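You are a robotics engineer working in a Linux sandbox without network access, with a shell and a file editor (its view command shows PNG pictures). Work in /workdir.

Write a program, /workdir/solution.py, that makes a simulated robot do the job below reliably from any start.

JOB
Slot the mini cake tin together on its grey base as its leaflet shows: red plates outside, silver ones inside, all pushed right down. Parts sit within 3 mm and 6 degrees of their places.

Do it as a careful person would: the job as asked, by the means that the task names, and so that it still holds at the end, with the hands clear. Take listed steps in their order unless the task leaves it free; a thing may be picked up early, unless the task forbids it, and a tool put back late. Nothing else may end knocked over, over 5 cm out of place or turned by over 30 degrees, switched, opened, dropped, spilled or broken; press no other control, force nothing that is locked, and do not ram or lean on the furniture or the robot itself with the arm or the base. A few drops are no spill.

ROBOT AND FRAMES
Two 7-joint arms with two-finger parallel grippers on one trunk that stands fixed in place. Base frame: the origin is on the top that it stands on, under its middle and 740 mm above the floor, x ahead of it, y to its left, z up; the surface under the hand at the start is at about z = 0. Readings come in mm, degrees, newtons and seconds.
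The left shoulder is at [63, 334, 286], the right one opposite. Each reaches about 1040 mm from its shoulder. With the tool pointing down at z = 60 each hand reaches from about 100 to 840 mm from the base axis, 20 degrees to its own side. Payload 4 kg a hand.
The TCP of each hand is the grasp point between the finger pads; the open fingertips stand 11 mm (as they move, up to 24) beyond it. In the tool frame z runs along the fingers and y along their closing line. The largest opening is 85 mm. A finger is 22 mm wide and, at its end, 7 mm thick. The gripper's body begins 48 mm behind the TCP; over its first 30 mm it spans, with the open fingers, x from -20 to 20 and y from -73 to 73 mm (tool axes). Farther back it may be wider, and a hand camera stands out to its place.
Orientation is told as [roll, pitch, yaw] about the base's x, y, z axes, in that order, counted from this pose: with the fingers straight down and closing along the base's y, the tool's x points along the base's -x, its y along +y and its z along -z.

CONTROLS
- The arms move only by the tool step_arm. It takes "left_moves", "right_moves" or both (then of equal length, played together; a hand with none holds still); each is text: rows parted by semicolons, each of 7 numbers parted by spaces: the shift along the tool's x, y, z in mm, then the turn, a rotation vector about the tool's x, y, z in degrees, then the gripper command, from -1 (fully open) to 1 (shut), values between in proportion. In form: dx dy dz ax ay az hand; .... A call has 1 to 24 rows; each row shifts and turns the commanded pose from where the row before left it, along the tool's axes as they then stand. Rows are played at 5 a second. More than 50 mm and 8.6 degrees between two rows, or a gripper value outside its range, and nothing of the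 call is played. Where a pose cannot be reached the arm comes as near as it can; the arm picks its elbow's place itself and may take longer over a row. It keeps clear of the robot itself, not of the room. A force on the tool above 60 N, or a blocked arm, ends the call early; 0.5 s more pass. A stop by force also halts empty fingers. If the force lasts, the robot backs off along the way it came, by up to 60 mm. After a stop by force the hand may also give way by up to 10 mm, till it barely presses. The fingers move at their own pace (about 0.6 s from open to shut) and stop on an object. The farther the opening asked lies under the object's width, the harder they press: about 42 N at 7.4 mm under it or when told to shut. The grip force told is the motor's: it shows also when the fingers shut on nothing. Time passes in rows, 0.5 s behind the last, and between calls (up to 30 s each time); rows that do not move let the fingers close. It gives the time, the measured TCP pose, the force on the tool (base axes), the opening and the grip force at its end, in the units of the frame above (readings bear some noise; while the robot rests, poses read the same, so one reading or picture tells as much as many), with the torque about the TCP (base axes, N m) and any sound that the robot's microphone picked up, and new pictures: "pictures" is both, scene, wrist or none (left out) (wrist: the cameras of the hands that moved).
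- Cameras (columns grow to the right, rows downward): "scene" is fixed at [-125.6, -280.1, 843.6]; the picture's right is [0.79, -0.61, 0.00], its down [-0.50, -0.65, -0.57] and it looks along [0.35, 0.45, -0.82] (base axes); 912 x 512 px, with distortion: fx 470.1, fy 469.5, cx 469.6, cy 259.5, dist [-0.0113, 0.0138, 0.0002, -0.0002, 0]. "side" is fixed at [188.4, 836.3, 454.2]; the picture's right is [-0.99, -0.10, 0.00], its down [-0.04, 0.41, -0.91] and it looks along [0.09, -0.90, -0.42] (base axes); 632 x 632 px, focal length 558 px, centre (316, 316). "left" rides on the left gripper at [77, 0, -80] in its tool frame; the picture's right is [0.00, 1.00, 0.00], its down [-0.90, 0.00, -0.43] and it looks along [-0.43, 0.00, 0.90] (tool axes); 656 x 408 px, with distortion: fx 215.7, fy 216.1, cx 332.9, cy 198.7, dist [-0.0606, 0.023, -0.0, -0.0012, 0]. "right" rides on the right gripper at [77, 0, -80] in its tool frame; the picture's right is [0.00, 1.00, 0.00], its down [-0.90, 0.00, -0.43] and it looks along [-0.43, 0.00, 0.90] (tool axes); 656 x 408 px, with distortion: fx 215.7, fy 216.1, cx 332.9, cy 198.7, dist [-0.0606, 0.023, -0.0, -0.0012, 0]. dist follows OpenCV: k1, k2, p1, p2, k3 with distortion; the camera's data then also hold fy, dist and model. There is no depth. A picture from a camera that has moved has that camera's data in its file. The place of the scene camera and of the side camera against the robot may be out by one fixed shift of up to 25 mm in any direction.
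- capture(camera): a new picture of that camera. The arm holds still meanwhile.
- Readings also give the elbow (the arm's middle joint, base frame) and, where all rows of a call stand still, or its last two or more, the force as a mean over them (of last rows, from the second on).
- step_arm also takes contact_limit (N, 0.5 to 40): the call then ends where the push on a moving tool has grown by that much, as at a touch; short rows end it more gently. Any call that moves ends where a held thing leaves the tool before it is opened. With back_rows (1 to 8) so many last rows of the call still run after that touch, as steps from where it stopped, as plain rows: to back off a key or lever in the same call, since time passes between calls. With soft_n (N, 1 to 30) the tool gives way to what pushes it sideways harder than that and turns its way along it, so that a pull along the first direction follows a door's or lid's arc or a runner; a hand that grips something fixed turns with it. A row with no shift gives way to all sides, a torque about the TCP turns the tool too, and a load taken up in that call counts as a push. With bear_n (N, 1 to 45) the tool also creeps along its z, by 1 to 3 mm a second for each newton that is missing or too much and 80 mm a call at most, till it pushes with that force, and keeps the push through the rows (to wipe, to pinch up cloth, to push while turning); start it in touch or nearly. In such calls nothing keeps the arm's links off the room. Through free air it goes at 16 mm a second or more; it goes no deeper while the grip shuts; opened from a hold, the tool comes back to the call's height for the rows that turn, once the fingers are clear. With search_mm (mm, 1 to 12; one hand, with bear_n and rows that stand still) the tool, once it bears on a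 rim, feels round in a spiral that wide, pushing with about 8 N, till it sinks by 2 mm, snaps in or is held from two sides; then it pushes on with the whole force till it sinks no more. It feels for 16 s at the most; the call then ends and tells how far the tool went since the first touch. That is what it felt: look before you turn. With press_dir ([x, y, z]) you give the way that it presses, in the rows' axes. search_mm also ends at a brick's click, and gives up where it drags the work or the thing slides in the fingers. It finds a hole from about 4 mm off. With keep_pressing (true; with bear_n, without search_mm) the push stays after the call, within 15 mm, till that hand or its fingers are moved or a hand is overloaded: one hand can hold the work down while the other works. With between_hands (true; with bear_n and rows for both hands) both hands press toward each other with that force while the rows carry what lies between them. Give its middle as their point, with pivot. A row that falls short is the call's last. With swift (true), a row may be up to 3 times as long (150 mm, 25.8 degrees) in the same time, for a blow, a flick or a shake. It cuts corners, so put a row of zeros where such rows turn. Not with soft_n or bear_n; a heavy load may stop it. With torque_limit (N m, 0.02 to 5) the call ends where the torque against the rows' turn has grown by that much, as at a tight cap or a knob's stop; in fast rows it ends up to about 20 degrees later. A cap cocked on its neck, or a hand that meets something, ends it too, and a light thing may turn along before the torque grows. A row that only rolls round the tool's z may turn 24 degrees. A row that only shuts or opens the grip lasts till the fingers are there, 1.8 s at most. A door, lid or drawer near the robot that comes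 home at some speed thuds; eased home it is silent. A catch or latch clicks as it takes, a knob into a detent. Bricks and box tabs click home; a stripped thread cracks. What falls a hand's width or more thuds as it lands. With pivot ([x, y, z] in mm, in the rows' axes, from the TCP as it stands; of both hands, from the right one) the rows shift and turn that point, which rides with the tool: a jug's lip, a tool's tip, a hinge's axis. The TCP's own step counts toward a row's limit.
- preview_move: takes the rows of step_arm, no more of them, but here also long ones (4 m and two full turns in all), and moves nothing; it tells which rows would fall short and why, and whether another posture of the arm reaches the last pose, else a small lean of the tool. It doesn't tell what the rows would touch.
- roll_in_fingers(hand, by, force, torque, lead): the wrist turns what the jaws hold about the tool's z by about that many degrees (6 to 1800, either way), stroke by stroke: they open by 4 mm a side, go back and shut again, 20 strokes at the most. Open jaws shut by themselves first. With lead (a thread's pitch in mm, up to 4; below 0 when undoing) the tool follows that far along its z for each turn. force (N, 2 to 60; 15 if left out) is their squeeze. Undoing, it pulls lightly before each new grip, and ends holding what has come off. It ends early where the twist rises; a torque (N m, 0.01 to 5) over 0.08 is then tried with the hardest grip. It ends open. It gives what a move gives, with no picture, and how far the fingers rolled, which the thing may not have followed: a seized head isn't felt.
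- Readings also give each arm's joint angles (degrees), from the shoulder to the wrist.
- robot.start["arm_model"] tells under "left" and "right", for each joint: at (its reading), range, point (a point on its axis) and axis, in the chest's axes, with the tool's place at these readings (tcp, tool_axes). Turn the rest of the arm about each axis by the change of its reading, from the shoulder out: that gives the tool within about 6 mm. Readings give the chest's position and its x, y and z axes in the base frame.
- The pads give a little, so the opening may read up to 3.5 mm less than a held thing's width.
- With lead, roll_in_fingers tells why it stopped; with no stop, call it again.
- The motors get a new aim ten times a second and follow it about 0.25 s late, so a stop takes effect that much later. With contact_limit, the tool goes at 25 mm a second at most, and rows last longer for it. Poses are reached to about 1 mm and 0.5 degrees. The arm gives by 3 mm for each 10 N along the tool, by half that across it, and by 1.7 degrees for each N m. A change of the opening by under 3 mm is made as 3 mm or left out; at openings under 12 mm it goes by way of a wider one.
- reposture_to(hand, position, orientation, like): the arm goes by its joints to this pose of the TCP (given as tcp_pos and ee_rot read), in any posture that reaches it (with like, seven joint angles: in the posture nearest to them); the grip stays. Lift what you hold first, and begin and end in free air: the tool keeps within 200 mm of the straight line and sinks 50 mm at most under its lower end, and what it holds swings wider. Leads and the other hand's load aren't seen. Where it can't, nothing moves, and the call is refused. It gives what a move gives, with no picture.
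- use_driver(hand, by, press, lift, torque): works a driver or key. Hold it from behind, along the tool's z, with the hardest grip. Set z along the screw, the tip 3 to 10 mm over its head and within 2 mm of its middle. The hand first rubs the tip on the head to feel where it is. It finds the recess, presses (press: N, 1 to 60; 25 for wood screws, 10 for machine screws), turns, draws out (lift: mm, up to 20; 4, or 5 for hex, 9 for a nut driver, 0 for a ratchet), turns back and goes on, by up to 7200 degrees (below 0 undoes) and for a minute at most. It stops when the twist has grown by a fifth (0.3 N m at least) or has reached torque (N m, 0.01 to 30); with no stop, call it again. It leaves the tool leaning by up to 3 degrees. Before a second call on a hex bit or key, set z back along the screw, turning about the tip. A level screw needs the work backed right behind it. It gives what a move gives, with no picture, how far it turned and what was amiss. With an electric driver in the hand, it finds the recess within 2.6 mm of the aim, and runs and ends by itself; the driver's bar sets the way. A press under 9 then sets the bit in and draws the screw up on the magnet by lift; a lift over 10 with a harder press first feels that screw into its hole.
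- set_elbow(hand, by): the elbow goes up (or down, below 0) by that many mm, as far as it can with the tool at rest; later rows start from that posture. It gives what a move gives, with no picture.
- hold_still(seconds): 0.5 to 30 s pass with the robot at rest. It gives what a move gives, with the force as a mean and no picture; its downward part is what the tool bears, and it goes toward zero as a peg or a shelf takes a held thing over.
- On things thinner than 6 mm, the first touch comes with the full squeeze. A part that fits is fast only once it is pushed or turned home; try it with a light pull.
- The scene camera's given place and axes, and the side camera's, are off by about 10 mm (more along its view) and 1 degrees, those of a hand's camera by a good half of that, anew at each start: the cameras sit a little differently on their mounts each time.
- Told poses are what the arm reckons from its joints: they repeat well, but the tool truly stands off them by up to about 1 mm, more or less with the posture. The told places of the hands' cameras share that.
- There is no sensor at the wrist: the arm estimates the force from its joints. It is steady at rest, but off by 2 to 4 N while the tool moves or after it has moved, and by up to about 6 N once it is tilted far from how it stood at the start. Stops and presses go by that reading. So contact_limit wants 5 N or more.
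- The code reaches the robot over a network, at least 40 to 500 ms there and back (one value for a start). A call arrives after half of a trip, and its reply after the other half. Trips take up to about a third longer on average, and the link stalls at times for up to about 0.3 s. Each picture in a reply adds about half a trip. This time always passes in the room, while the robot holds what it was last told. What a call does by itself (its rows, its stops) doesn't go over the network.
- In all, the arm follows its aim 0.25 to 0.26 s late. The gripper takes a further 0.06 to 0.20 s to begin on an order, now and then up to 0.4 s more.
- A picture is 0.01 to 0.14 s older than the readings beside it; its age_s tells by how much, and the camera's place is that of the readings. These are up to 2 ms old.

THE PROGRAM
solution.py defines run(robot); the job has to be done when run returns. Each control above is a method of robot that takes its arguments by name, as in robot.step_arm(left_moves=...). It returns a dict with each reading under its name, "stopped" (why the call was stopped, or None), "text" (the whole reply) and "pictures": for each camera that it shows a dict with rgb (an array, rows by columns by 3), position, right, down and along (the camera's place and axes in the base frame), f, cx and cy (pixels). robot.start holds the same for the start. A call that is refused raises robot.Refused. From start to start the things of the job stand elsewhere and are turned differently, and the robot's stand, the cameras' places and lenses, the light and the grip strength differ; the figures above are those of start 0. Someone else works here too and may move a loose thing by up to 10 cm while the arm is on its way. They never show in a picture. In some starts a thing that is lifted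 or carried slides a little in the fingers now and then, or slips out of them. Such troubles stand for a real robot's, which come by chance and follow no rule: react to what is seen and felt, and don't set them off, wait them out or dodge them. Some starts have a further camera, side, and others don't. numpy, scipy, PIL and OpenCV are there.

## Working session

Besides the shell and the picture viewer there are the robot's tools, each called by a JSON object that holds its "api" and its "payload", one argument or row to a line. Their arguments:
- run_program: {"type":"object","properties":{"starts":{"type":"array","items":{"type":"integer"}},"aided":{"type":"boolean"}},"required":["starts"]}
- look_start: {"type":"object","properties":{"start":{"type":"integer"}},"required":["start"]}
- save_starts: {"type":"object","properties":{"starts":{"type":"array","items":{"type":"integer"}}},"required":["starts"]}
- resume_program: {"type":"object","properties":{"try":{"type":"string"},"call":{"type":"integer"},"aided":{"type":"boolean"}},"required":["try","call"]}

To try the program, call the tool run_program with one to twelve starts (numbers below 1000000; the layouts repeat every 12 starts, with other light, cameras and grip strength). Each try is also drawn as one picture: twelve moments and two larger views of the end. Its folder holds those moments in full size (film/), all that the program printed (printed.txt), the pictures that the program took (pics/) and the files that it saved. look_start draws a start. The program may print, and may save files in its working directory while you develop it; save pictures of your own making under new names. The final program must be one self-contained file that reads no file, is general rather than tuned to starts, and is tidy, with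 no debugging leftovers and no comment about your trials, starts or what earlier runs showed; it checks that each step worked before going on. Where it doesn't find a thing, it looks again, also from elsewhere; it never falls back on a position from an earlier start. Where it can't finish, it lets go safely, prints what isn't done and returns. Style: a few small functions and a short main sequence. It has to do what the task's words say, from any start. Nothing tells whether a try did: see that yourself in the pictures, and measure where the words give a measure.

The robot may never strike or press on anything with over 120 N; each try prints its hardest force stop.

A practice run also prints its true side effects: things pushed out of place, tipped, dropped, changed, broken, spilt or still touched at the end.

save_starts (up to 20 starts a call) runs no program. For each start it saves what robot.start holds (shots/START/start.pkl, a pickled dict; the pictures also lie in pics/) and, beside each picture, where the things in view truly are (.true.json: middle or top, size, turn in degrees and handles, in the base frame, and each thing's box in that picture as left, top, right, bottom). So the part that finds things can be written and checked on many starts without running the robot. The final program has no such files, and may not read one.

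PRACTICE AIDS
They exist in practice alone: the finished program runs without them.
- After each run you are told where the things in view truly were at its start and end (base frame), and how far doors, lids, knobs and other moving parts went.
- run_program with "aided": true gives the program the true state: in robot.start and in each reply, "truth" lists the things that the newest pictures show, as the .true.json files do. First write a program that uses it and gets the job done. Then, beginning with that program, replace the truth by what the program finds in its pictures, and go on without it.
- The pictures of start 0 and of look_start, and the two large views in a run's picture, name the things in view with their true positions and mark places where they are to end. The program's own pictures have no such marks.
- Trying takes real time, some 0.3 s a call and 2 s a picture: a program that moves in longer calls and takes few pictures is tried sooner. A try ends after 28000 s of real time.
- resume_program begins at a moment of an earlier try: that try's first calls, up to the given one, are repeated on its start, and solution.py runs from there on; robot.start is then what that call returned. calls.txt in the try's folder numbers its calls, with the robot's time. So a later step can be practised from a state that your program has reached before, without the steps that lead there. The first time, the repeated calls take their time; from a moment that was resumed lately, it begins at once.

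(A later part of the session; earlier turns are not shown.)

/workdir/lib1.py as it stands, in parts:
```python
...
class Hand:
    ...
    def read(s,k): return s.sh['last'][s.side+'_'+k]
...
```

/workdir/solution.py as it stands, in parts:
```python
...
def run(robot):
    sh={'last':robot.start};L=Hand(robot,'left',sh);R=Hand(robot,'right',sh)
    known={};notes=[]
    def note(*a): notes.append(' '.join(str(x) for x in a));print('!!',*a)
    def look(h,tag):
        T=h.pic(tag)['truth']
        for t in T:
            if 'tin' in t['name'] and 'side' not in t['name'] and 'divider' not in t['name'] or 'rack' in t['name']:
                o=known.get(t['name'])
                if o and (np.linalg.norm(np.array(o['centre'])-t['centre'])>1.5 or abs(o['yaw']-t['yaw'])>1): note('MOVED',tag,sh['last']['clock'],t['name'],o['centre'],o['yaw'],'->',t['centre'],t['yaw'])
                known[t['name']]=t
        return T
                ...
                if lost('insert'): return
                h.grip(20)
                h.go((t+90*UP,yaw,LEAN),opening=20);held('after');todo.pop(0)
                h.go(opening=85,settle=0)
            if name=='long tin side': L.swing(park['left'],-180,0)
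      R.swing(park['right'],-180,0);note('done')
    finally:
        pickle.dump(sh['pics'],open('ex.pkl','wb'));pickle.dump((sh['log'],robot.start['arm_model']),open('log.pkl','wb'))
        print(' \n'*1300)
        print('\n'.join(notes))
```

{"api": "run_program", "payload": {
  "starts": [2,4,5,6],
  "aided": true
}}

```text
start 2: the program ran to its end; ended at 335 s after 187 calls; force stops 0; side effects: none; picture: runs/006_start2/film.png
truly, at the start (base frame, mm): cake tin base middle [345.0, 74.0, 13.0], turned 75.0 degrees; long tin side middle [337.0, 326.0, 32.0], turned 0.0 degrees; long tin divider middle [337.0, 360.0, 32.0], turned 0.0 degrees; long tin divider middle [337.0, 258.0, 32.0], turned 0.0 degrees; long tin side middle [337.0, 292.0, 32.0], turned 0.0 degrees; short tin side middle [247.0, -193.0, 32.0], turned -5.0 degrees; short tin divider middle [241.0, -261.0, 32.0], turned -5.0 degrees; short tin divider middle [250.0, -159.0, 32.0], turned -5.0 degrees; short tin divider middle [244.0, -227.0, 32.0], turned -5.0 degrees; short tin side middle [253.0, -125.0, 32.0], turned -5.0 degrees; long plate rack middle [337.0, 309.0, 12.0], turned 0.0 degrees; mini cake tin leaflet middle [602.0, 155.0, 133.0], turned -90.0 degrees; short plate rack middle [247.0, -193.0, 12.0], turned -5.0 degrees; pusher middle [320.0, -345.0, 42.0], turned -90.0 degrees; pusher block middle [320.0, -380.0, 16.0], turned -90.0 degrees; pusher middle [321.0, -416.0, 42.0], turned -90.0 degrees
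truly, at the end (base frame, mm): cake tin base middle [345.0, 74.0, 13.0], turned 75.0 degrees; long tin side middle [418.0, 55.0, 28.0], turned -105.0 degrees; long tin divider middle [370.0, 68.0, 28.0], turned -105.0 degrees; long tin divider middle [321.0, 81.0, 28.0], turned -105.0 degrees; long tin side middle [273.0, 94.0, 28.0], turned -105.0 degrees; short tin side middle [371.0, 172.0, 28.0], turned -15.0 degrees; short tin divider middle [345.0, 75.0, 28.0], turned -15.0 degrees; short tin divider middle [333.0, 26.0, 28.0], turned -15.0 degrees; short tin divider middle [358.0, 123.0, 28.0], turned -15.0 degrees; short tin side middle [320.0, -22.0, 28.0], turned -15.0 degrees; pusher middle [320.0, -345.0, 42.0], turned -90.0 degrees; long plate rack middle [337.0, 309.0, 12.0], turned 0.0 degrees; pusher middle [321.0, -416.0, 42.0], turned -90.0 degrees; pusher block middle [320.0, -380.0, 16.0], turned -90.0 degrees; push pop tube middle [230.0, -335.0, 33.0], turned -90.0 degrees; short plate rack middle [247.0, -193.0, 12.0], turned -5.0 degrees
 
 
 
 
 
 
 
 
 
 
 
 
 
 
 
 
 
 
 
 
 
 
 
 
 
 
 
 
 
 
 
 
 
 
 
 
 
 
 
 
 
 
 
 
 
 
 
 
 
 
 
 
 
 
 
 
 
 
 
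 
 
 
 
 
 
 
 
 
 
 
 
 
 
 
 
 
 
 
 
 
 
 
 
 
 
 
 
 
 
 
 
 
 
 
 
 
 
 
 
 
 
 
 
 
 
 
 
 
 
 
 
 
 
 
 
 
 
 
 
 
 
 
 
 
 
 
 
 
 
 
 
 
 
 
 
 
 
 
 
 
 
 
 
 
 
 
 
 
 
 
 
 
 
 
 
 
 
 
 
 
 
 
 
 
 
 
 
 
 
 
 
 
 
 
 
 
 
 
 
 
 
 
 
 
 
 
 
 
 
 
 
 
 
 
 
 
 
 
 
 
 
 
 
 
 
 
 
 
 
 
 
 
 
 
 
 
 
 
 
 
 
 
 
 
 
 
 
 
 
 
 
 
 
 
 
 
 
 
 
 
 
 
 
 
 
 
 
 
 
 
 
 
 
 
 
 
 
 
 
 
 
 
 
 
 
 
 
 
 
 
 
 
 
 
 
 
 
 
 
 
 
 
 
 
 
 
 
 
 
 
 
 
 
 
 
 
 
 
 
 
 
 
 
 
 
 
 
 
 
 
 
 
 
 
 
 
 
 
 
 
 
 
 
 
 
 
 
 
 
 
 
 
 
 
 
 
 
 
 
 
 
 
 
 
 
 
 
 
 
 
 
 
 
 
 
 
 
 
 
 
 
 
 
 
 
 
 
 
 
 
 
 
 
 
 
 
 
 
 
 
 
 
 
 
 
 
 
 
 
 
 
 
 
 
 
 
 
 
 
 
 
 
 
 
 
 
 
 
 
 
 
 
 
 
 
 
 
 
 
 
 
 
 
 
 
 
 
 
 
 
 
 
 
 
 
 
 
 
 
 
 
 
 
 
 
 
 
 
 
 
 
 
 
 
 
 
 
 
 
 
 
 
 
 
 
 
 
 
 
 
 
 
 
 
 
 
 
 
 
 
 
 
 
 
 
 
 
 
 
 
 
 
 
 
 
 
 
 
 
 
 
 
 
 
 
 
 
 
 
 
 
 
 
 
 
 
 
 
 
 
 
 
 
 
 
 
 
 
 
 
 
 
 
 
 
 
 
 
 
 
 
 
 
 
 
 
 
 
 
 
 
 
 
 
 
 
 
 
 
 
 
 
 
 
 
 
 
 
 
 
 
 
 
 
 
 
 
 
 
 
 
 
 
 
 
 
 
 
 
 
 
 
 
 
 
 
 
 
 
 
 
 
 
 
 
 
 
 
 
 
 
 
 
 
 
 
 
 
 
 
 
 
 
 
 
 
 
 
 
 
 
 
 
 
 
 
 
 
 
 
 
 
 
 
 
 
 
 
 
 
 
 
 
 
 
 
 
 
 
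 
 
 
 
 
 
 
 
 
 
 
 
 
 
 
 
 
 
 
 
 
 
 
 
 
 
 
 
 
 
 
 
 
 
 
 
 
 
 
 
 
 
 
 
 
 
 
 
 
 
 
 
 
 
 
 
 
 
 
 
 
 
 
 
 
 
 
 
 
 
 
 
 
 
 
 
 
 
 
 
 
 
 
 
 
 
 
 
 
 
 
 
 
 
 
 
 
 
 
 
 
 
 
 
 
 
 
 
 
 
 
 
 
 
 
 
 
 
 
 
 
 
 
 
 
 
 
 
 
 
 
 
 
 
 
 
 
 
 
 
 
 
 
 
 
 
 
 
 
 
 
 
 
 
 
 
 
 
 
 
 
 
 
 
 
 
 
 
 
 
 
 
 
 
 
 
 
 
 
 
 
 
 
 
 
 
 
 
 
 
 
 
 
 
 
 
 
 
 
 
 
 
 
 
 
 
 
 
 
 
 
 
 
 
 
 
 
 
 
 
 
 
 
 
 
 
 
 
 
 
 
 
 
 
 
 
 
 
 
 
 
 
 
 
 
 
 
 
 
 
 
 
 
 
 
 
 
 
 
 
 
 
 
 
 
 
 
 
 
 
 
 
 
 
 
 
 
 
 
 
 
 
 
 
 
 
 
 
 
 
 
 
 
 
 
 
 
 
 
 
 
 
 
 
 
 
 
 
 
 
 
 
 
 
 
 
 
 
 
 
 
 
 
 
 
 
 
 
 
 
 
 
 
 
 
 
 
 
 
 
 
 
 
 
 
 
 
 
 
 
 
 
 
 
 
 
 
 
 
 
 
 
 
 
 
 
 
 
 
 
 
 
 
 
 
 
 
 
 
 
 
 
 
 
 
 
 
 
 
 
 
 
 
 
 
 
 
 
 
 
 
 
 
 
 
 
 
 
 
 
 
 
 
 
 
 
 
 
 
 

slide long tin side 75 over [ 0.1 -0.5 -5.2] 0
slide long tin side 75 hover [ 0.4 -0.7 -9.4] 0
slide short tin divider 0 over [-0.4  0.1 -6.5] 1
LOST short tin divider -50 lift 220.5 [ 246.9 -227.   113.2] from [ 247. -227.   56.] now [244.0, -227.0, 32.0] -5.0 0 [174.0, 2.0, 48.0]
slide short tin divider -50 hover [-0.5 -0.7 -4. ] 0
done

start 4: the program ran to its end; ended at 266 s after 175 calls; force stops 0; side effects: none; picture: runs/006_start4/film.png
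truly, at the start (base frame, mm): cake tin base middle [292.0, 91.0, 13.0], turned 154.0 degrees; long tin side middle [303.0, 375.0, 32.0], turned 4.0 degrees; long tin divider middle [301.0, 409.0, 32.0], turned 4.0 degrees; long tin divider middle [308.0, 307.0, 32.0], turned 4.0 degrees; long tin side middle [305.0, 341.0, 32.0], turned 4.0 degrees; short tin side middle [372.0, -152.0, 32.0], turned -6.0 degrees; short tin divider middle [365.0, -220.0, 32.0], turned -6.0 degrees; short tin divider middle [375.0, -118.0, 32.0], turned -6.0 degrees; short tin divider middle [369.0, -186.0, 32.0], turned -6.0 degrees; short tin side middle [378.0, -85.0, 32.0], turned -6.0 degrees; mini cake tin leaflet middle [602.0, 64.0, 133.0], turned -91.0 degrees; short plate rack middle [372.0, -152.0, 12.0], turned -6.0 degrees; long plate rack middle [304.0, 358.0, 12.0], turned 4.0 degrees; pusher middle [320.0, -345.0, 42.0], turned -90.0 degrees; pusher middle [321.0, -416.0, 42.0], turned -90.0 degrees; pusher block middle [320.0, -380.0, 16.0], turned -90.0 degrees
truly, at the end (base frame, mm): cake tin base middle [292.0, 91.0, 13.0], turned 154.0 degrees; long tin side middle [326.0, 159.0, 28.0], turned -26.0 degrees; long tin divider middle [303.0, 114.0, 28.0], turned -26.0 degrees; long tin divider middle [281.0, 69.0, 28.0], turned -26.0 degrees; long tin side middle [259.0, 24.0, 28.0], turned -26.0 degrees; short tin side middle [203.0, 135.0, 28.0], turned 64.0 degrees; short tin divider middle [292.0, 92.0, 28.0], turned 64.0 degrees; short tin divider middle [337.0, 70.0, 28.0], turned 64.0 degrees; short tin divider middle [247.0, 113.0, 28.0], turned 64.0 degrees; short tin side middle [383.0, 48.0, 28.0], turned 64.0 degrees; pusher middle [320.0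, -345.0, 42.0], turned -90.0 degrees; pusher middle [321.0, -416.0, 42.0], turned -90.0 degrees; long plate rack middle [304.0, 358.0, 12.0], turned 4.0 degrees; pusher block middle [320.0, -380.0, 16.0], turned -90.0 degrees; short plate rack middle [372.0, -153.0, 12.0], turned -6.0 degrees; push pop tube middle [230.0, -335.0, 33.0], turned -90.0 degrees
 
 
 
 
 
 
 
 
 
 
 
 
 
 
 
 
 
 
 
 
 
 
 
 
 
 
 
 
 
 
 
 
 
 
 
 
 
 
 
 
 
 
 
 
 
 
 
 
 
 
 
 
 
 
 
 
 
 
 
 
 
 
 
 
 
 
 
 
 
 
 
 
 
 
 
 
 
 
 
 
 
 
 
 
 
 
 
 
 
 
 
 
 
 
 
 
 
 
 
 
 
 
 
 
 
 
 
 
 
 
 
 
 
 
 
 
 
 
 
 
 
 
 
 
 
 
 
 
 
 
 
 
 
 
 
 
 
 
 
 
 
 
 
 
 
 
 
 
 
 
 
 
 
 
 
 
 
 
 
 
 
 
 
 
 
 
 
 
 
 
 
 
 
 
 
 
 
 
 
 
 
 
 
 
 
 
 
 
 
 
 
 
 
 
 
 
 
 
 
 
 
 
 
 
 
 
 
 
 
 
 
 
 
 
 
 
 
 
 
 
 
 
 
 
 
 
 
 
 
 
 
 
 
 
 
 
 
 
 
 
 
 
 
 
 
 
 
 
 
 
 
 
 
 
 
 
 
 
 
 
 
 
 
 
 
 
 
 
 
 
 
 
 
 
 
 
 
 
 
 
 
 
 
 
 
 
 
 
 
 
 
 
 
 
 
 
 
 
 
 
 
 
 
 
 
 
 
 
 
 
 
 
 
 
 
 
 
 
 
 
 
 
 
 
 
 
 
 
 
 
 
 
 
 
 
 
 
 
 
 
 
 
 
 
 
 
 
 
 
 
 
 
 
 
 
 
 
 
 
 
 
 
 
 
 
 
 
 
 
 
 
 
 
 
 
 
 
 
 
 
 
 
 
 
 
 
 
 
 
 
 
 
 
 
 
 
 
 
 
 
 
 
 
 
 
 
 
 
 
 
 
 
 
 
 
 
 
 
 
 
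 
 
 
 
 
 
 
 
 
 
 
 
 
 
 
 
 
 
 
 
 
 
 
 
 
 
 
 
 
 
 
 
 
 
 
 
 
 
 
 
 
 
 
 
 
 
 
 
 
 
 
 
 
 
 
 
 
 
 
 
 
 
 
 
 
 
 
 
 
 
 
 
 
 
 
 
 
 
 
 
 
 
 
 
 
 
 
 
 
 
 
 
 
 
 
 
 
 
 
 
 
 
 
 
 
 
 
 
 
 
 
 
 
 
 
 
 
 
 
 
 
 
 
 
 
 
 
 
 
 
 
 
 
 
 
 
 
 
 
 
 
 
 
 
 
 
 
 
 
 
 
 
 
 
 
 
 
 
 
 
 
 
 
 
 
 
 
 
 
 
 
 
 
 
 
 
 
 
 
 
 
 
 
 
 
 
 
 
 
 
 
 
 
 
 
 
 
 
 
 
 
 
 
 
 
 
 
 
 
 
 
 
 
 
 
 
 
 
 
 
 
 
 
 
 
 
 
 
 
 
 
 
 
 
 
 
 
 
 
 
 
 
 
 
 
 
 
 
 
 
 
 
 
 
 
 
 
 
 
 
 
 
 
 
 
 
 
 
 
 
 
 
 
 
 
 
 
 
 
 
 
 
 
 
 
 
 
 
 
 
 
 
 
 
 
 
 
 
 
 
 
 
 
 
 
 
 
 
 
 
 
 
 
 
 
 
 
 
 
 
 
 
 
 
 
 
 
 
 
 
 
 
 
 
 
 
 
 
 
 
 
 
 
 
 
 
 
 
 
 
 
 
 
 
 
 
 
 
 
 
 
 
 
 
 
 
 
 
 
 
 
 
 
 
 
 
 
 
 
 
 
 
 
 
 
 
 
 
 
 
 
 
 
 
 
 
 
 
 
 
 
 
 
 
 
 
 
 
 
 
 
 
 
 
 
 
 
 
 
 
 
 
 
 
 
 
 
 
 
 
 
 
 
 
 
 
 
 
 
 
 
 
 
 
 
 
 
 
 
 
 
 
 
 
 
 
 
 
 
 
 
 
 
 
 
 
 
 
 
 
 
 
 
 
 
 
 
 
 
 
 
 
 
 
 
 
 
 
 
 
 
 
 
 
 
 
 
 
 
 
 
 
 
 
 
 
 
 
 
 
 
 
 
 
 
 
 
 
 
 
 
 
 
 
 
 
 
 
 
 
 
 
 
 
 
 
 
 
 
 
 
 
 
 
 
 
 
 
 
 
 
 
 
 
 
 
 
 
 
 
 
 
 
 
 
 
 
 
 
 
 
 
 
 
 
 
 
 
 
 
 
 
 
 
 
 
 
 
 
 
 
 
 
 
 
 
 
 
 
 
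 
 
 
 
 
 
 
 
 
 
 
 
 
 
 
 
 
 
 
 
 
 
 
 
 
 
 
 
 
 
 
 
 
 
 
 
 
 
 
 
 
 
 
 
 
 
 
 
 
 
 
 
 
 
 
 
 
 
 
 
 
 
 
 
 
 
 
 
 
 
 
 
 
 
 
 
 
 
 
 
 
 
 
 
 
 
 
 
 
 
 
 
 
 
 
 
 
 
 
 
 
 
 
 
 
 
 
 
 
 
 
 
 
 
 
 
 
 
 
 
 
 
 
 
 
 
 
 
 
 
 
 
 
 
 
 
 
 
 
 
 
 
 
 
 
 
 
 
 
 
 
 
 
 
 
 
 
 
 
 
 
 
 
 
 
 
 
 
 
 
 
 
 
 
 
 
 
 
 
 
 
 
 
 
 
 
 
 
 
 
 
 
 
 
 
 
 
 
 
 
 
 
 
 
 
 
 
 
 
 
 
 
 
 
 
 
 
 
 
 
 
 
 
 
 
 
 

done

start 5: the program ran to its end; ended at 310 s after 175 calls; force stops 0; side effects: none; picture: runs/006_start5/film.png
truly, at the start (base frame, mm): cake tin base middle [252.0, 24.0, 13.0], turned -76.0 degrees; long tin side middle [253.0, 322.0, 32.0], turned 4.0 degrees; long tin divider middle [251.0, 356.0, 32.0], turned 4.0 degrees; long tin divider middle [257.0, 254.0, 32.0], turned 4.0 degrees; long tin side middle [255.0, 288.0, 32.0], turned 4.0 degrees; short tin side middle [316.0, -233.0, 32.0], turned 9.0 degrees; short tin divider middle [327.0, -300.0, 32.0], turned 9.0 degrees; short tin divider middle [311.0, -199.0, 32.0], turned 9.0 degrees; short tin divider middle [322.0, -266.0, 32.0], turned 9.0 degrees; short tin side middle [305.0, -166.0, 32.0], turned 9.0 degrees; mini cake tin leaflet middle [515.0, 54.0, 133.0], turned -88.0 degrees; short plate rack middle [316.0, -233.0, 12.0], turned 9.0 degrees; long plate rack middle [254.0, 305.0, 12.0], turned 4.0 degrees; pusher middle [270.0, -395.0, 42.0], turned -90.0 degrees; pusher middle [271.0, -466.0, 42.0], turned -90.0 degrees; pusher block middle [270.0, -430.0, 16.0], turned -90.0 degrees
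truly, at the end (base frame, mm): cake tin base middle [252.0, 24.0, 13.0], turned -76.0 degrees; long tin side middle [179.0, 6.0, 28.0], turned -76.0 degrees; long tin divider middle [228.0, 18.0, 28.0], turned -76.0 degrees; long tin divider middle [276.0, 30.0, 28.0], turned -76.0 degrees; long tin side middle [325.0, 42.0, 28.0], turned -76.0 degrees; short tin side middle [276.0, -73.0, 28.0], turned 14.0 degrees; short tin divider middle [252.0, 24.0, 28.0], turned 14.0 degrees; short tin divider middle [240.0, 72.0, 28.0], turned 14.0 degrees; short tin divider middle [264.0, -25.0, 28.0], turned 14.0 degrees; short tin side middle [228.0, 121.0, 28.0], turned 14.0 degrees; pusher middle [270.0, -395.0, 42.0], turned -90.0 degrees; short plate rack middle [316.0, -232.0, 12.0], turned 9.0 degrees; long plate rack middle [253.0, 305.0, 12.0], turned 4.0 degrees; pusher middle [271.0, -466.0, 42.0], turned -90.0 degrees; pusher block middle [270.0, -430.0, 16.0], turned -90.0 degrees; push pop tube middle [180.0, -385.0, 33.0], turned -90.0 degrees

 
 
 
 
 
 
 
 
 
 
 
 
 
 
 
 
 
 
 
 
 
 
 
 
 
 
 
 
 
 
 
 
 
 
 
 
 
 
 
 
 
 
 
 
 
 
 
 
 
 
 
 
 
 
 
 
 
 
 
 
 
 
 
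 
 
 
 
 
 
 
 
 
 
 
 
 
 
 
 
 
 
 
 
 
 
 
 
 
 
 
 
 
 
 
 
 
 
 
 
 
 
 
 
 
 
 
 
 
 
 
 
 
 
 
 
 
 
 
 
 
 
 
 
 
 
 
 
 
 
 
 
 
 
 
 
 
 
 
 
 
 
 
 
 
 
 
 
 
 
 
 
 
 
 
 
 
 
 
 
 
 
 
 
 
 
 
 
 
 
 
 
 
 
 
 
 
 
 
 
 
 
 
 
 
 
 
 
 
 
 
 
 
 
 
 
 
 
 
 
 
 
 
 
 
 
 
 
 
 
 
 
 
 
 
 
 
 
 
 
 
 
 
 
 
 
 
 
 
 
 
 
 
 
 
 
 
 
 
 
 
 
 
 
 
 
 
 
 
 
 
 
 
 
 
 
 
 
 
 
 
 
 
 
 
 
 
 
 
 
 
 
 
 
 
 
 
 
 
 
 
 
 
 
 
 
 
 
 
 
 
 
 
 
 
 
 
 
 
 
 
 
 
 
 
 
 
 
 
 
 
 
 
 
 
 
 
 
 
 
 
 
 
 
 
 
 
 
 
 
 
 
 
 
 
 
 
 
 
 
 
 
 
 
 
 
 
 
 
 
 
 
 
 
 
 
 
 
 
 
 
 
 
 
 
 
 
 
 
 
 
 
 
 
 
 
 
 
 
 
 
 
 
 
 
 
 
 
 
 
 
 
 
 
 
 
 
 
 
 
 
 
 
 
 
 
 
 
 
 
 
 
 
 
 
 
 
 
 
 
 
 
 
 
 
 
 
 
 
 
 
 
 
 
 
 
 
 
 
 
 
 
 
 
 
 
 
 
 
 
 
 
 
 
 
 
 
 
 
 
 
 
 
 
 
 
 
 
 
 
 
 
 
 
 
 
 
 
 
 
 
 
 
 
 
 
 
 
 
 
 
 
 
 
 
 
 
 
 
 
 
 
 
 
 
 
 
 
 
 
 
 
 
 
 
 
 
 
 
 
 
 
 
 
 
 
 
 
 
 
 
 
 
 
 
 
 
 
 
 
 
 
 
 
 
 
 
 
 
 
 
 
 
 
 
 
 
 
 
 
 
 
 
 
 
 
 
 
 
 
 
 
 
 
 
 
 
 
 
 
 
 
 
 
 
 
 
 
 
 
 
 
 
 
 
 
 
 
 
 
 
 
 
 
 
 
 
 
 
 
 
 
 
 
 
 
 
 
 
 
 
 
 
 
 
 
 
 
 
 
 
 
 
 
 
 
 
 
 
 
 
 
 
 
 
 
 
 
 
 
 
 
 
 
 
 
 
 
 
 
 
 
 
 
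 
 
 
 
 
 
 
 
 
 
 
 
 
 
 
 
 
 
 
 
 
 
 
 
 
 
 
 
 
 
 
 
 
 
 
 
 
 
 
 
 
 
 
 
 
 
 
 
 
 
 
 
 
 
 
 
 
 
 
 
 
 
 
 
 
 
 
 
 
 
 
 
 
 
 
 
 
 
 
 
 
 
 
 
 
 
 
 
 
 
 
 
 
 
 
 
 
 
 
 
 
 
 
 
 
 
 
 
 
 
 
 
 
 
 
 
 
 
 
 
 
 
 
 
 
 
 
 
 
 
 
 
 
 
 
 
 
 
 
 
 
 
 
 
 
 
 
 
 
 
 
 
 
 
 
 
 
 
 
 
 
 
 
 
 
 
 
 
 
 
 
 
 
 
 
 
 
 
 
 
 
 
 
 
 
 
 
 
 
 
 
 
 
 
 
 
 
 
 
 
 
 
 
 
 
 
 
 
 
 
 
 
 
 
 
 
 
 
 
 
 
 
 
 
 
 
 
 
 
 
 
 
 
 
 
 
 
 
 
 
 
 
 
 
 
 
 
 
 
 
 
 
 
 
 
 
 
 
 
 
 
 
 
 
 
 
 
 
 
 
 
 
 
 
 
 
 
 
 
 
 
 
 
 
 
 
 
 
 
 
 
 
 
 
 
 
 
 
 
 
 
 
 
 
 
 
 
 
 
 
 
 
 
 
 
 
 
 
 
 
 
 
 
 
 
 
 
 
 
 
 
 
 
 
 
 
 
 
 
 
 
 
 
 
 
 
 
 
 
 
 
 
 
 
 
 
 
 
 
 
 
 
 
 
 
 
 
 
 
 
 
 
 
 
 
 
 
 
 
 
 
 
 
 
 
 
 
 
 
 
 
 
 
 
 
 
 
 
 
 
 
 
 
 
 
 
 
 
 
 
 
 
 
 
 
 
 
 
 
 
 
 
 
 
 
 
 
 
 
 
 
 
 
 
 
 
 
 
 
 
 
 
 
 
 
 
 
 
 
 
 
 
 
 
 
 
 
 
 
 
 
 
 
 
 
 
 
 
 
 
 
 
 
 
 
 
 
 
 
 
 
 
 
 
 
 
 
 
 
 
 
 
 
 
 
 
 
 
 
 
 
 
 
 
 
 
 
 
 
 
 
 
 
 
 
 
 
 
 
 
 
 
 
 
 
 
 
 
 
 
 
 
 
 
 
 
 
 
 
 
 
 
 
 
 
 
 
 
 
 
 
 
 
 
 
 
 
 

slide long tin divider -25 over [ 0.8 -0.9 -3.7] 0
done

start 6: the program ran to its end; ended at 272 s after 175 calls; force stops 0; side effects: none; picture: runs/006_start6/film.png
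truly, at the start (base frame, mm): cake tin base middle [302.0, 70.0, 13.0], turned -173.0 degrees; long tin side middle [347.0, 329.0, 32.0], turned -13.0 degrees; long tin divider middle [354.0, 362.0, 32.0], turned -13.0 degrees; long tin divider middle [331.0, 263.0, 32.0], turned -13.0 degrees; long tin side middle [339.0, 296.0, 32.0], turned -13.0 degrees; short tin side middle [381.0, -188.0, 32.0], turned -39.0 degrees; short tin divider middle [339.0, -241.0, 32.0], turned -39.0 degrees; short tin divider middle [403.0, -161.0, 32.0], turned -39.0 degrees; short tin divider middle [360.0, -214.0, 32.0], turned -39.0 degrees; short tin side middle [424.0, -135.0, 32.0], turned -39.0 degrees; long plate rack middle [343.0, 313.0, 12.0], turned -13.0 degrees; mini cake tin leaflet middle [610.0, 97.0, 133.0], turned -89.0 degrees; short plate rack middle [381.0, -188.0, 12.0], turned -39.0 degrees; pusher middle [320.0, -345.0, 42.0], turned -90.0 degrees; push pop tube middle [230.0, -335.0, 33.0], turned -90.0 degrees; pusher middle [321.0, -416.0, 42.0], turned -90.0 degrees
truly, at the end (base frame, mm): cake tin base middle [302.0, 70.0, 13.0], turned -173.0 degrees; long tin side middle [293.0, 144.0, 28.0], turned 7.0 degrees; long tin divider middle [299.0, 95.0, 28.0], turned 7.0 degrees; long tin divider middle [305.0, 45.0, 28.0], turned 7.0 degrees; long tin side middle [311.0, -4.0, 28.0], turned 7.0 degrees; short tin side middle [203.0, 58.0, 28.0], turned 97.0 degrees; short tin divider middle [302.0, 70.0, 28.0], turned 97.0 degrees; short tin divider middle [352.0, 76.0, 28.0], turned 97.0 degrees; short tin divider middle [252.0, 64.0, 28.0], turned 97.0 degrees; short tin side middle [402.0, 82.0, 28.0], turned 97.0 degrees; pusher middle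 [320.0, -345.0, 42.0], turned -90.0 degrees; long plate rack middle [343.0, 313.0, 12.0], turned -13.0 degrees; pusher middle [321.0, -416.0, 42.0], turned -90.0 degrees; short plate rack middle [381.0, -189.0, 12.0], turned -39.0 degrees; pusher block middle [320.0, -380.0, 16.0], turned -90.0 degrees; push pop tube middle [230.0, -335.0, 33.0], turned -90.0 degrees
 
 
 
 
 
 
 
 
 
 
 
 
 
 
 
 
 
 
 
 
 
 
 
 
 
 
 
 
 
 
 
 
 
 
 
 
 
 
 
 
 
 
 
 
 
 
 
 
 
 
 
 
 
 
 
 
 
 
 
 
 
 
 
 
 
 
 
 
 
 
 
 
 
 
 
 
 
 
 
 
 
 
 
 
 
 
 
 
 
 
 
 
 
 
 
 
 
 
 
 
 
 
 
 
 
 
 
 
 
 
 
 
 
 
 
 
 
 
 
 
 
 
 
 
 
 
 
 
 
 
 
 
 
 
 
 
 
 
 
 
 
 
 
 
 
 
 
 
 
 
 
 
 
 
 
 
 
 
 
 
 
 
 
 
 
 
 
 
 
 
 
 
 
 
 
 
 
 
 
 
 
 
 
 
 
 
 
 
 
 
 
 
 
 
 
 
 
 
 
 
 
 
 
 
 
 
 
 
 
 
 
 
 
 
 
 
 
 
 
 
 
 
 
 
 
 
 
 
 
 
 
 
 
 
 
 
 
 
 
 
 
 
 
 
 
 
 
 
 
 
 
 
 
 
 
 
 
 
 
 
 
 
 
 
 
 
 
 
 
 
 
 
 
 
 
 
 
 
 
 
 
 
 
 
 
 
 
 
 
 
 
 
 
 
 
 
 
 
 
 
 
 
 
 
 
 
 
 
 
 
 
 
 
 
 
 
 
 
 
 
 
 
 
 
 
 
 
 
 
 
 
 
 
 
 
 
 
 
 
 
 
 
 
 
 
 
 
 
 
 
 
 
 
 
 
 
 
 
 
 
 
 
 
 
 
 
 
 
 
 
 
 
 
 
 
 
 
 
 
 
 
 
 
 
 
 
 
 
 
 
 
 
 
 
 
 
 
 
 
 
 
 
 
 
 
 
 
 
 
 
 
 
 
 
 
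 
 
 
 
 
 
 
 
 
 
 
 
 
 
 
 
 
 
 
 
 
 
 
 
 
 
 
 
 
 
 
 
 
 
 
 
 
 
 
 
 
 
 
 
 
 
 
 
 
 
 
 
 
 
 
 
 
 
 
 
 
 
 
 
 
 
 
 
 
 
 
 
 
 
 
 
 
 
 
 
 
 
 
 
 
 
 
 
 
 
 
 
 
 
 
 
 
 
 
 
 
 
 
 
 
 
 
 
 
 
 
 
 
 
 
 
 
 
 
 
 
 
 
 
 
 
 
 
 
 
 
 
 
 
 
 
 
 
 
 
 
 
 
 
 
 
 
 
 
 
 
 
 
 
 
 
 
 
 
 
 
 
 
 
 
 
 
 
 
 
 
 
 
 
 
 
 
 
 
 
 
 
 
 
 
 
 
 
 
 
 
 
 
 
 
 
 
 
 
 
 
 
 
 
 
 
 
 
 
 
 
 
 
 
 
 
 
 
 
 
 
 
 
 
 
 
 
 
 
 
 
 
 
 
 
 
 
 
 
 
 
 
 
 
 
 
 
 
 
 
 
 
 
 
 
 
 
 
 
 
 
 
 
 
 
 
 
 
 
 
 
 
 
 
 
 
 
 
 
 
 
 
 
 
 
 
 
 
 
 
 
 
 
 
 
 
 
 
 
 
 
 
 
 
 
 
 
 
 
 
 
 
 
 
 
 
 
 
 
 
 
 
 
 
 
 
 
 
 
 
 
 
 
 
 
 
 
 
 
 
 
 
 
 
 
 
 
 
 
 
 
 
 
 
 
 
 
 
 
 
 
 
 
 
 
 
 
 
 
 
 
 
 
 
 
 
 
 
 
 
 
 
 
 
 
 
 
 
 
 
 
 
 
 
 
 
 
 
 
 
 
 
 
 
 
 
 
 
 
 
 
 
 
 
 
 
 
 
 
 
 
 
 
 
 
 
 
 
 
 
 
 
 
 
 
 
 
 
 
 
 
 
 
 
 
 
 
 
 
 
 
 
 
 
 
 
 
 
 
 
 
 
 
 
 
 
 
 
 
 
 
 
 
 
 
 
 
 
 
 
 
 
 
 
 
 
 
 
 
 
 
 
 
 
 
 
 
 
 
 
 
 
 
 
 
 
 
 
 
 
 
 
 
 
 
 
 
 
 
 
 
 
 
 
 
 
 
 
 
 
 
 
 
 
 
 
 
 
 
 
 
 
 
 
 
 
 
 
 
 
 
 
 
 
 
 
 
 
 
 
 
 
 
 
 
 
 
 
 
 
 
 
 
 
 
 
 
 
 
 
 
 
 
 
 
 
 
 
 
 
 
 
 
 
 
 
 
 
 
 
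 
 
 
 
 
 
 
 
 
 
 
 
 
 
 
 
 
 
 
 
 
 
 
 
 
 
 
 
 
 
 
 
 
 
 
 
 
 
 
 
 
 
 
 
 
 
 
 
 
 
 
 
 
 
 
 
 
 
 
 
 
 
 
 
 
 
 
 
 
 
 
 
 
 
 
 
 
 
 
 
 
 
 
 
 
 
 
 
 
 
 
 
 
 
 
 
 
 
 
 
 
 
 
 
 
 
 
 
 
 
 
 
 
 
 
 
 
 
 
 
 
 
 
 
 
 
 
 
 
 
 

slide long tin divider -25 over [-0.1  0.3 -5. ] 0
slide long tin side -75 lifted [ 0.5  0.1 -5.3] 0
slide short tin divider 0 over [ 0.9  0.2 -4.4] 0
slide short tin divider 50 over [-0.3 -0.2 -6. ] 0
done
```

```bash
cd /workdir; python3 - <<'E'
s=open('solution.py').read()
s=s.replace("        print(' \\n'*1300)\n","        sys.stdout.close();sys.stdout=out\n")
s=s.replace("    known={};notes=[]\n","    known={};notes=[];out=sys.stdout;sys.stdout=open('log.txt','w')\n")
open('solution.py','w').write(s)
E
cp solution.py aided.py; tail -4 solution.py; grep -h '>>' runs/006_*/printed.txt | sort | uniq -c; python3 - <<'E'
import pickle,numpy as np
np.set_printoptions(precision=0,suppress=True,linewidth=200)
for s in (2,4,5,6):
    log,_=pickle.load(open(f'runs/006_start{s}/log.pkl','rb'))
    for side in('left','right'):
        q=np.array([l[3] for l in log if l[0]==side][1:]);print(s,side,q.min(0),q.max(0))
E
```

```text
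    finally:
        pickle.dump(sh['pics'],open('ex.pkl','wb'));pickle.dump((sh['log'],robot.start['arm_model']),open('log.pkl','wb'))
        sys.stdout.close();sys.stdout=out
        print('\n'.join(notes))
     13    >> ["stopped in row 5 (left hand): the force on the tool changed by as much as was asked; the commanded pose now 
      8    >> ["stopped in row 8 (right hand): the force on the tool changed by as much as was asked; the commanded pose now
      1    >> ['stopped in row 5 (right hand): the held thing left the tool; the commanded pose is now the measured one']
2 left [ -8.   7. -32.  92. -11.  39. -91.] [ 56.  46.  19. 122.  38.  67.  94.]
2 right [ -2.   8. -14.  60. -12.  28. -82.] [ 71.  57.  21. 138.   3.  75. 100.]
4 left [-20.   7. -25. 102. -12.  36. -90.] [ 65.  42.  24. 129.  13.  62.  93.]
4 right [ -2.   8. -20.  72.  -9.  44. -84.] [ 76.  53.  17. 116.  16.  79.  98.]
5 left [-15.   7. -38.  96.  -9.  30. -88.] [ 71.  46.  15. 137.  32.  69.  93.]
5 right [ -6.   8. -18.  83. -11.  39. -94.] [ 75.  48.  18. 124.   5.  67.  90.]
6 left [-10.   7. -15.  97. -10.  37. -89.] [ 60.  42.  18. 125.   7.  60.  92.]
6 right [ -2.   8. -37.  66. -12.  34. -88.] [ 68.  57.   8. 125.  34.  82.  98.]
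```

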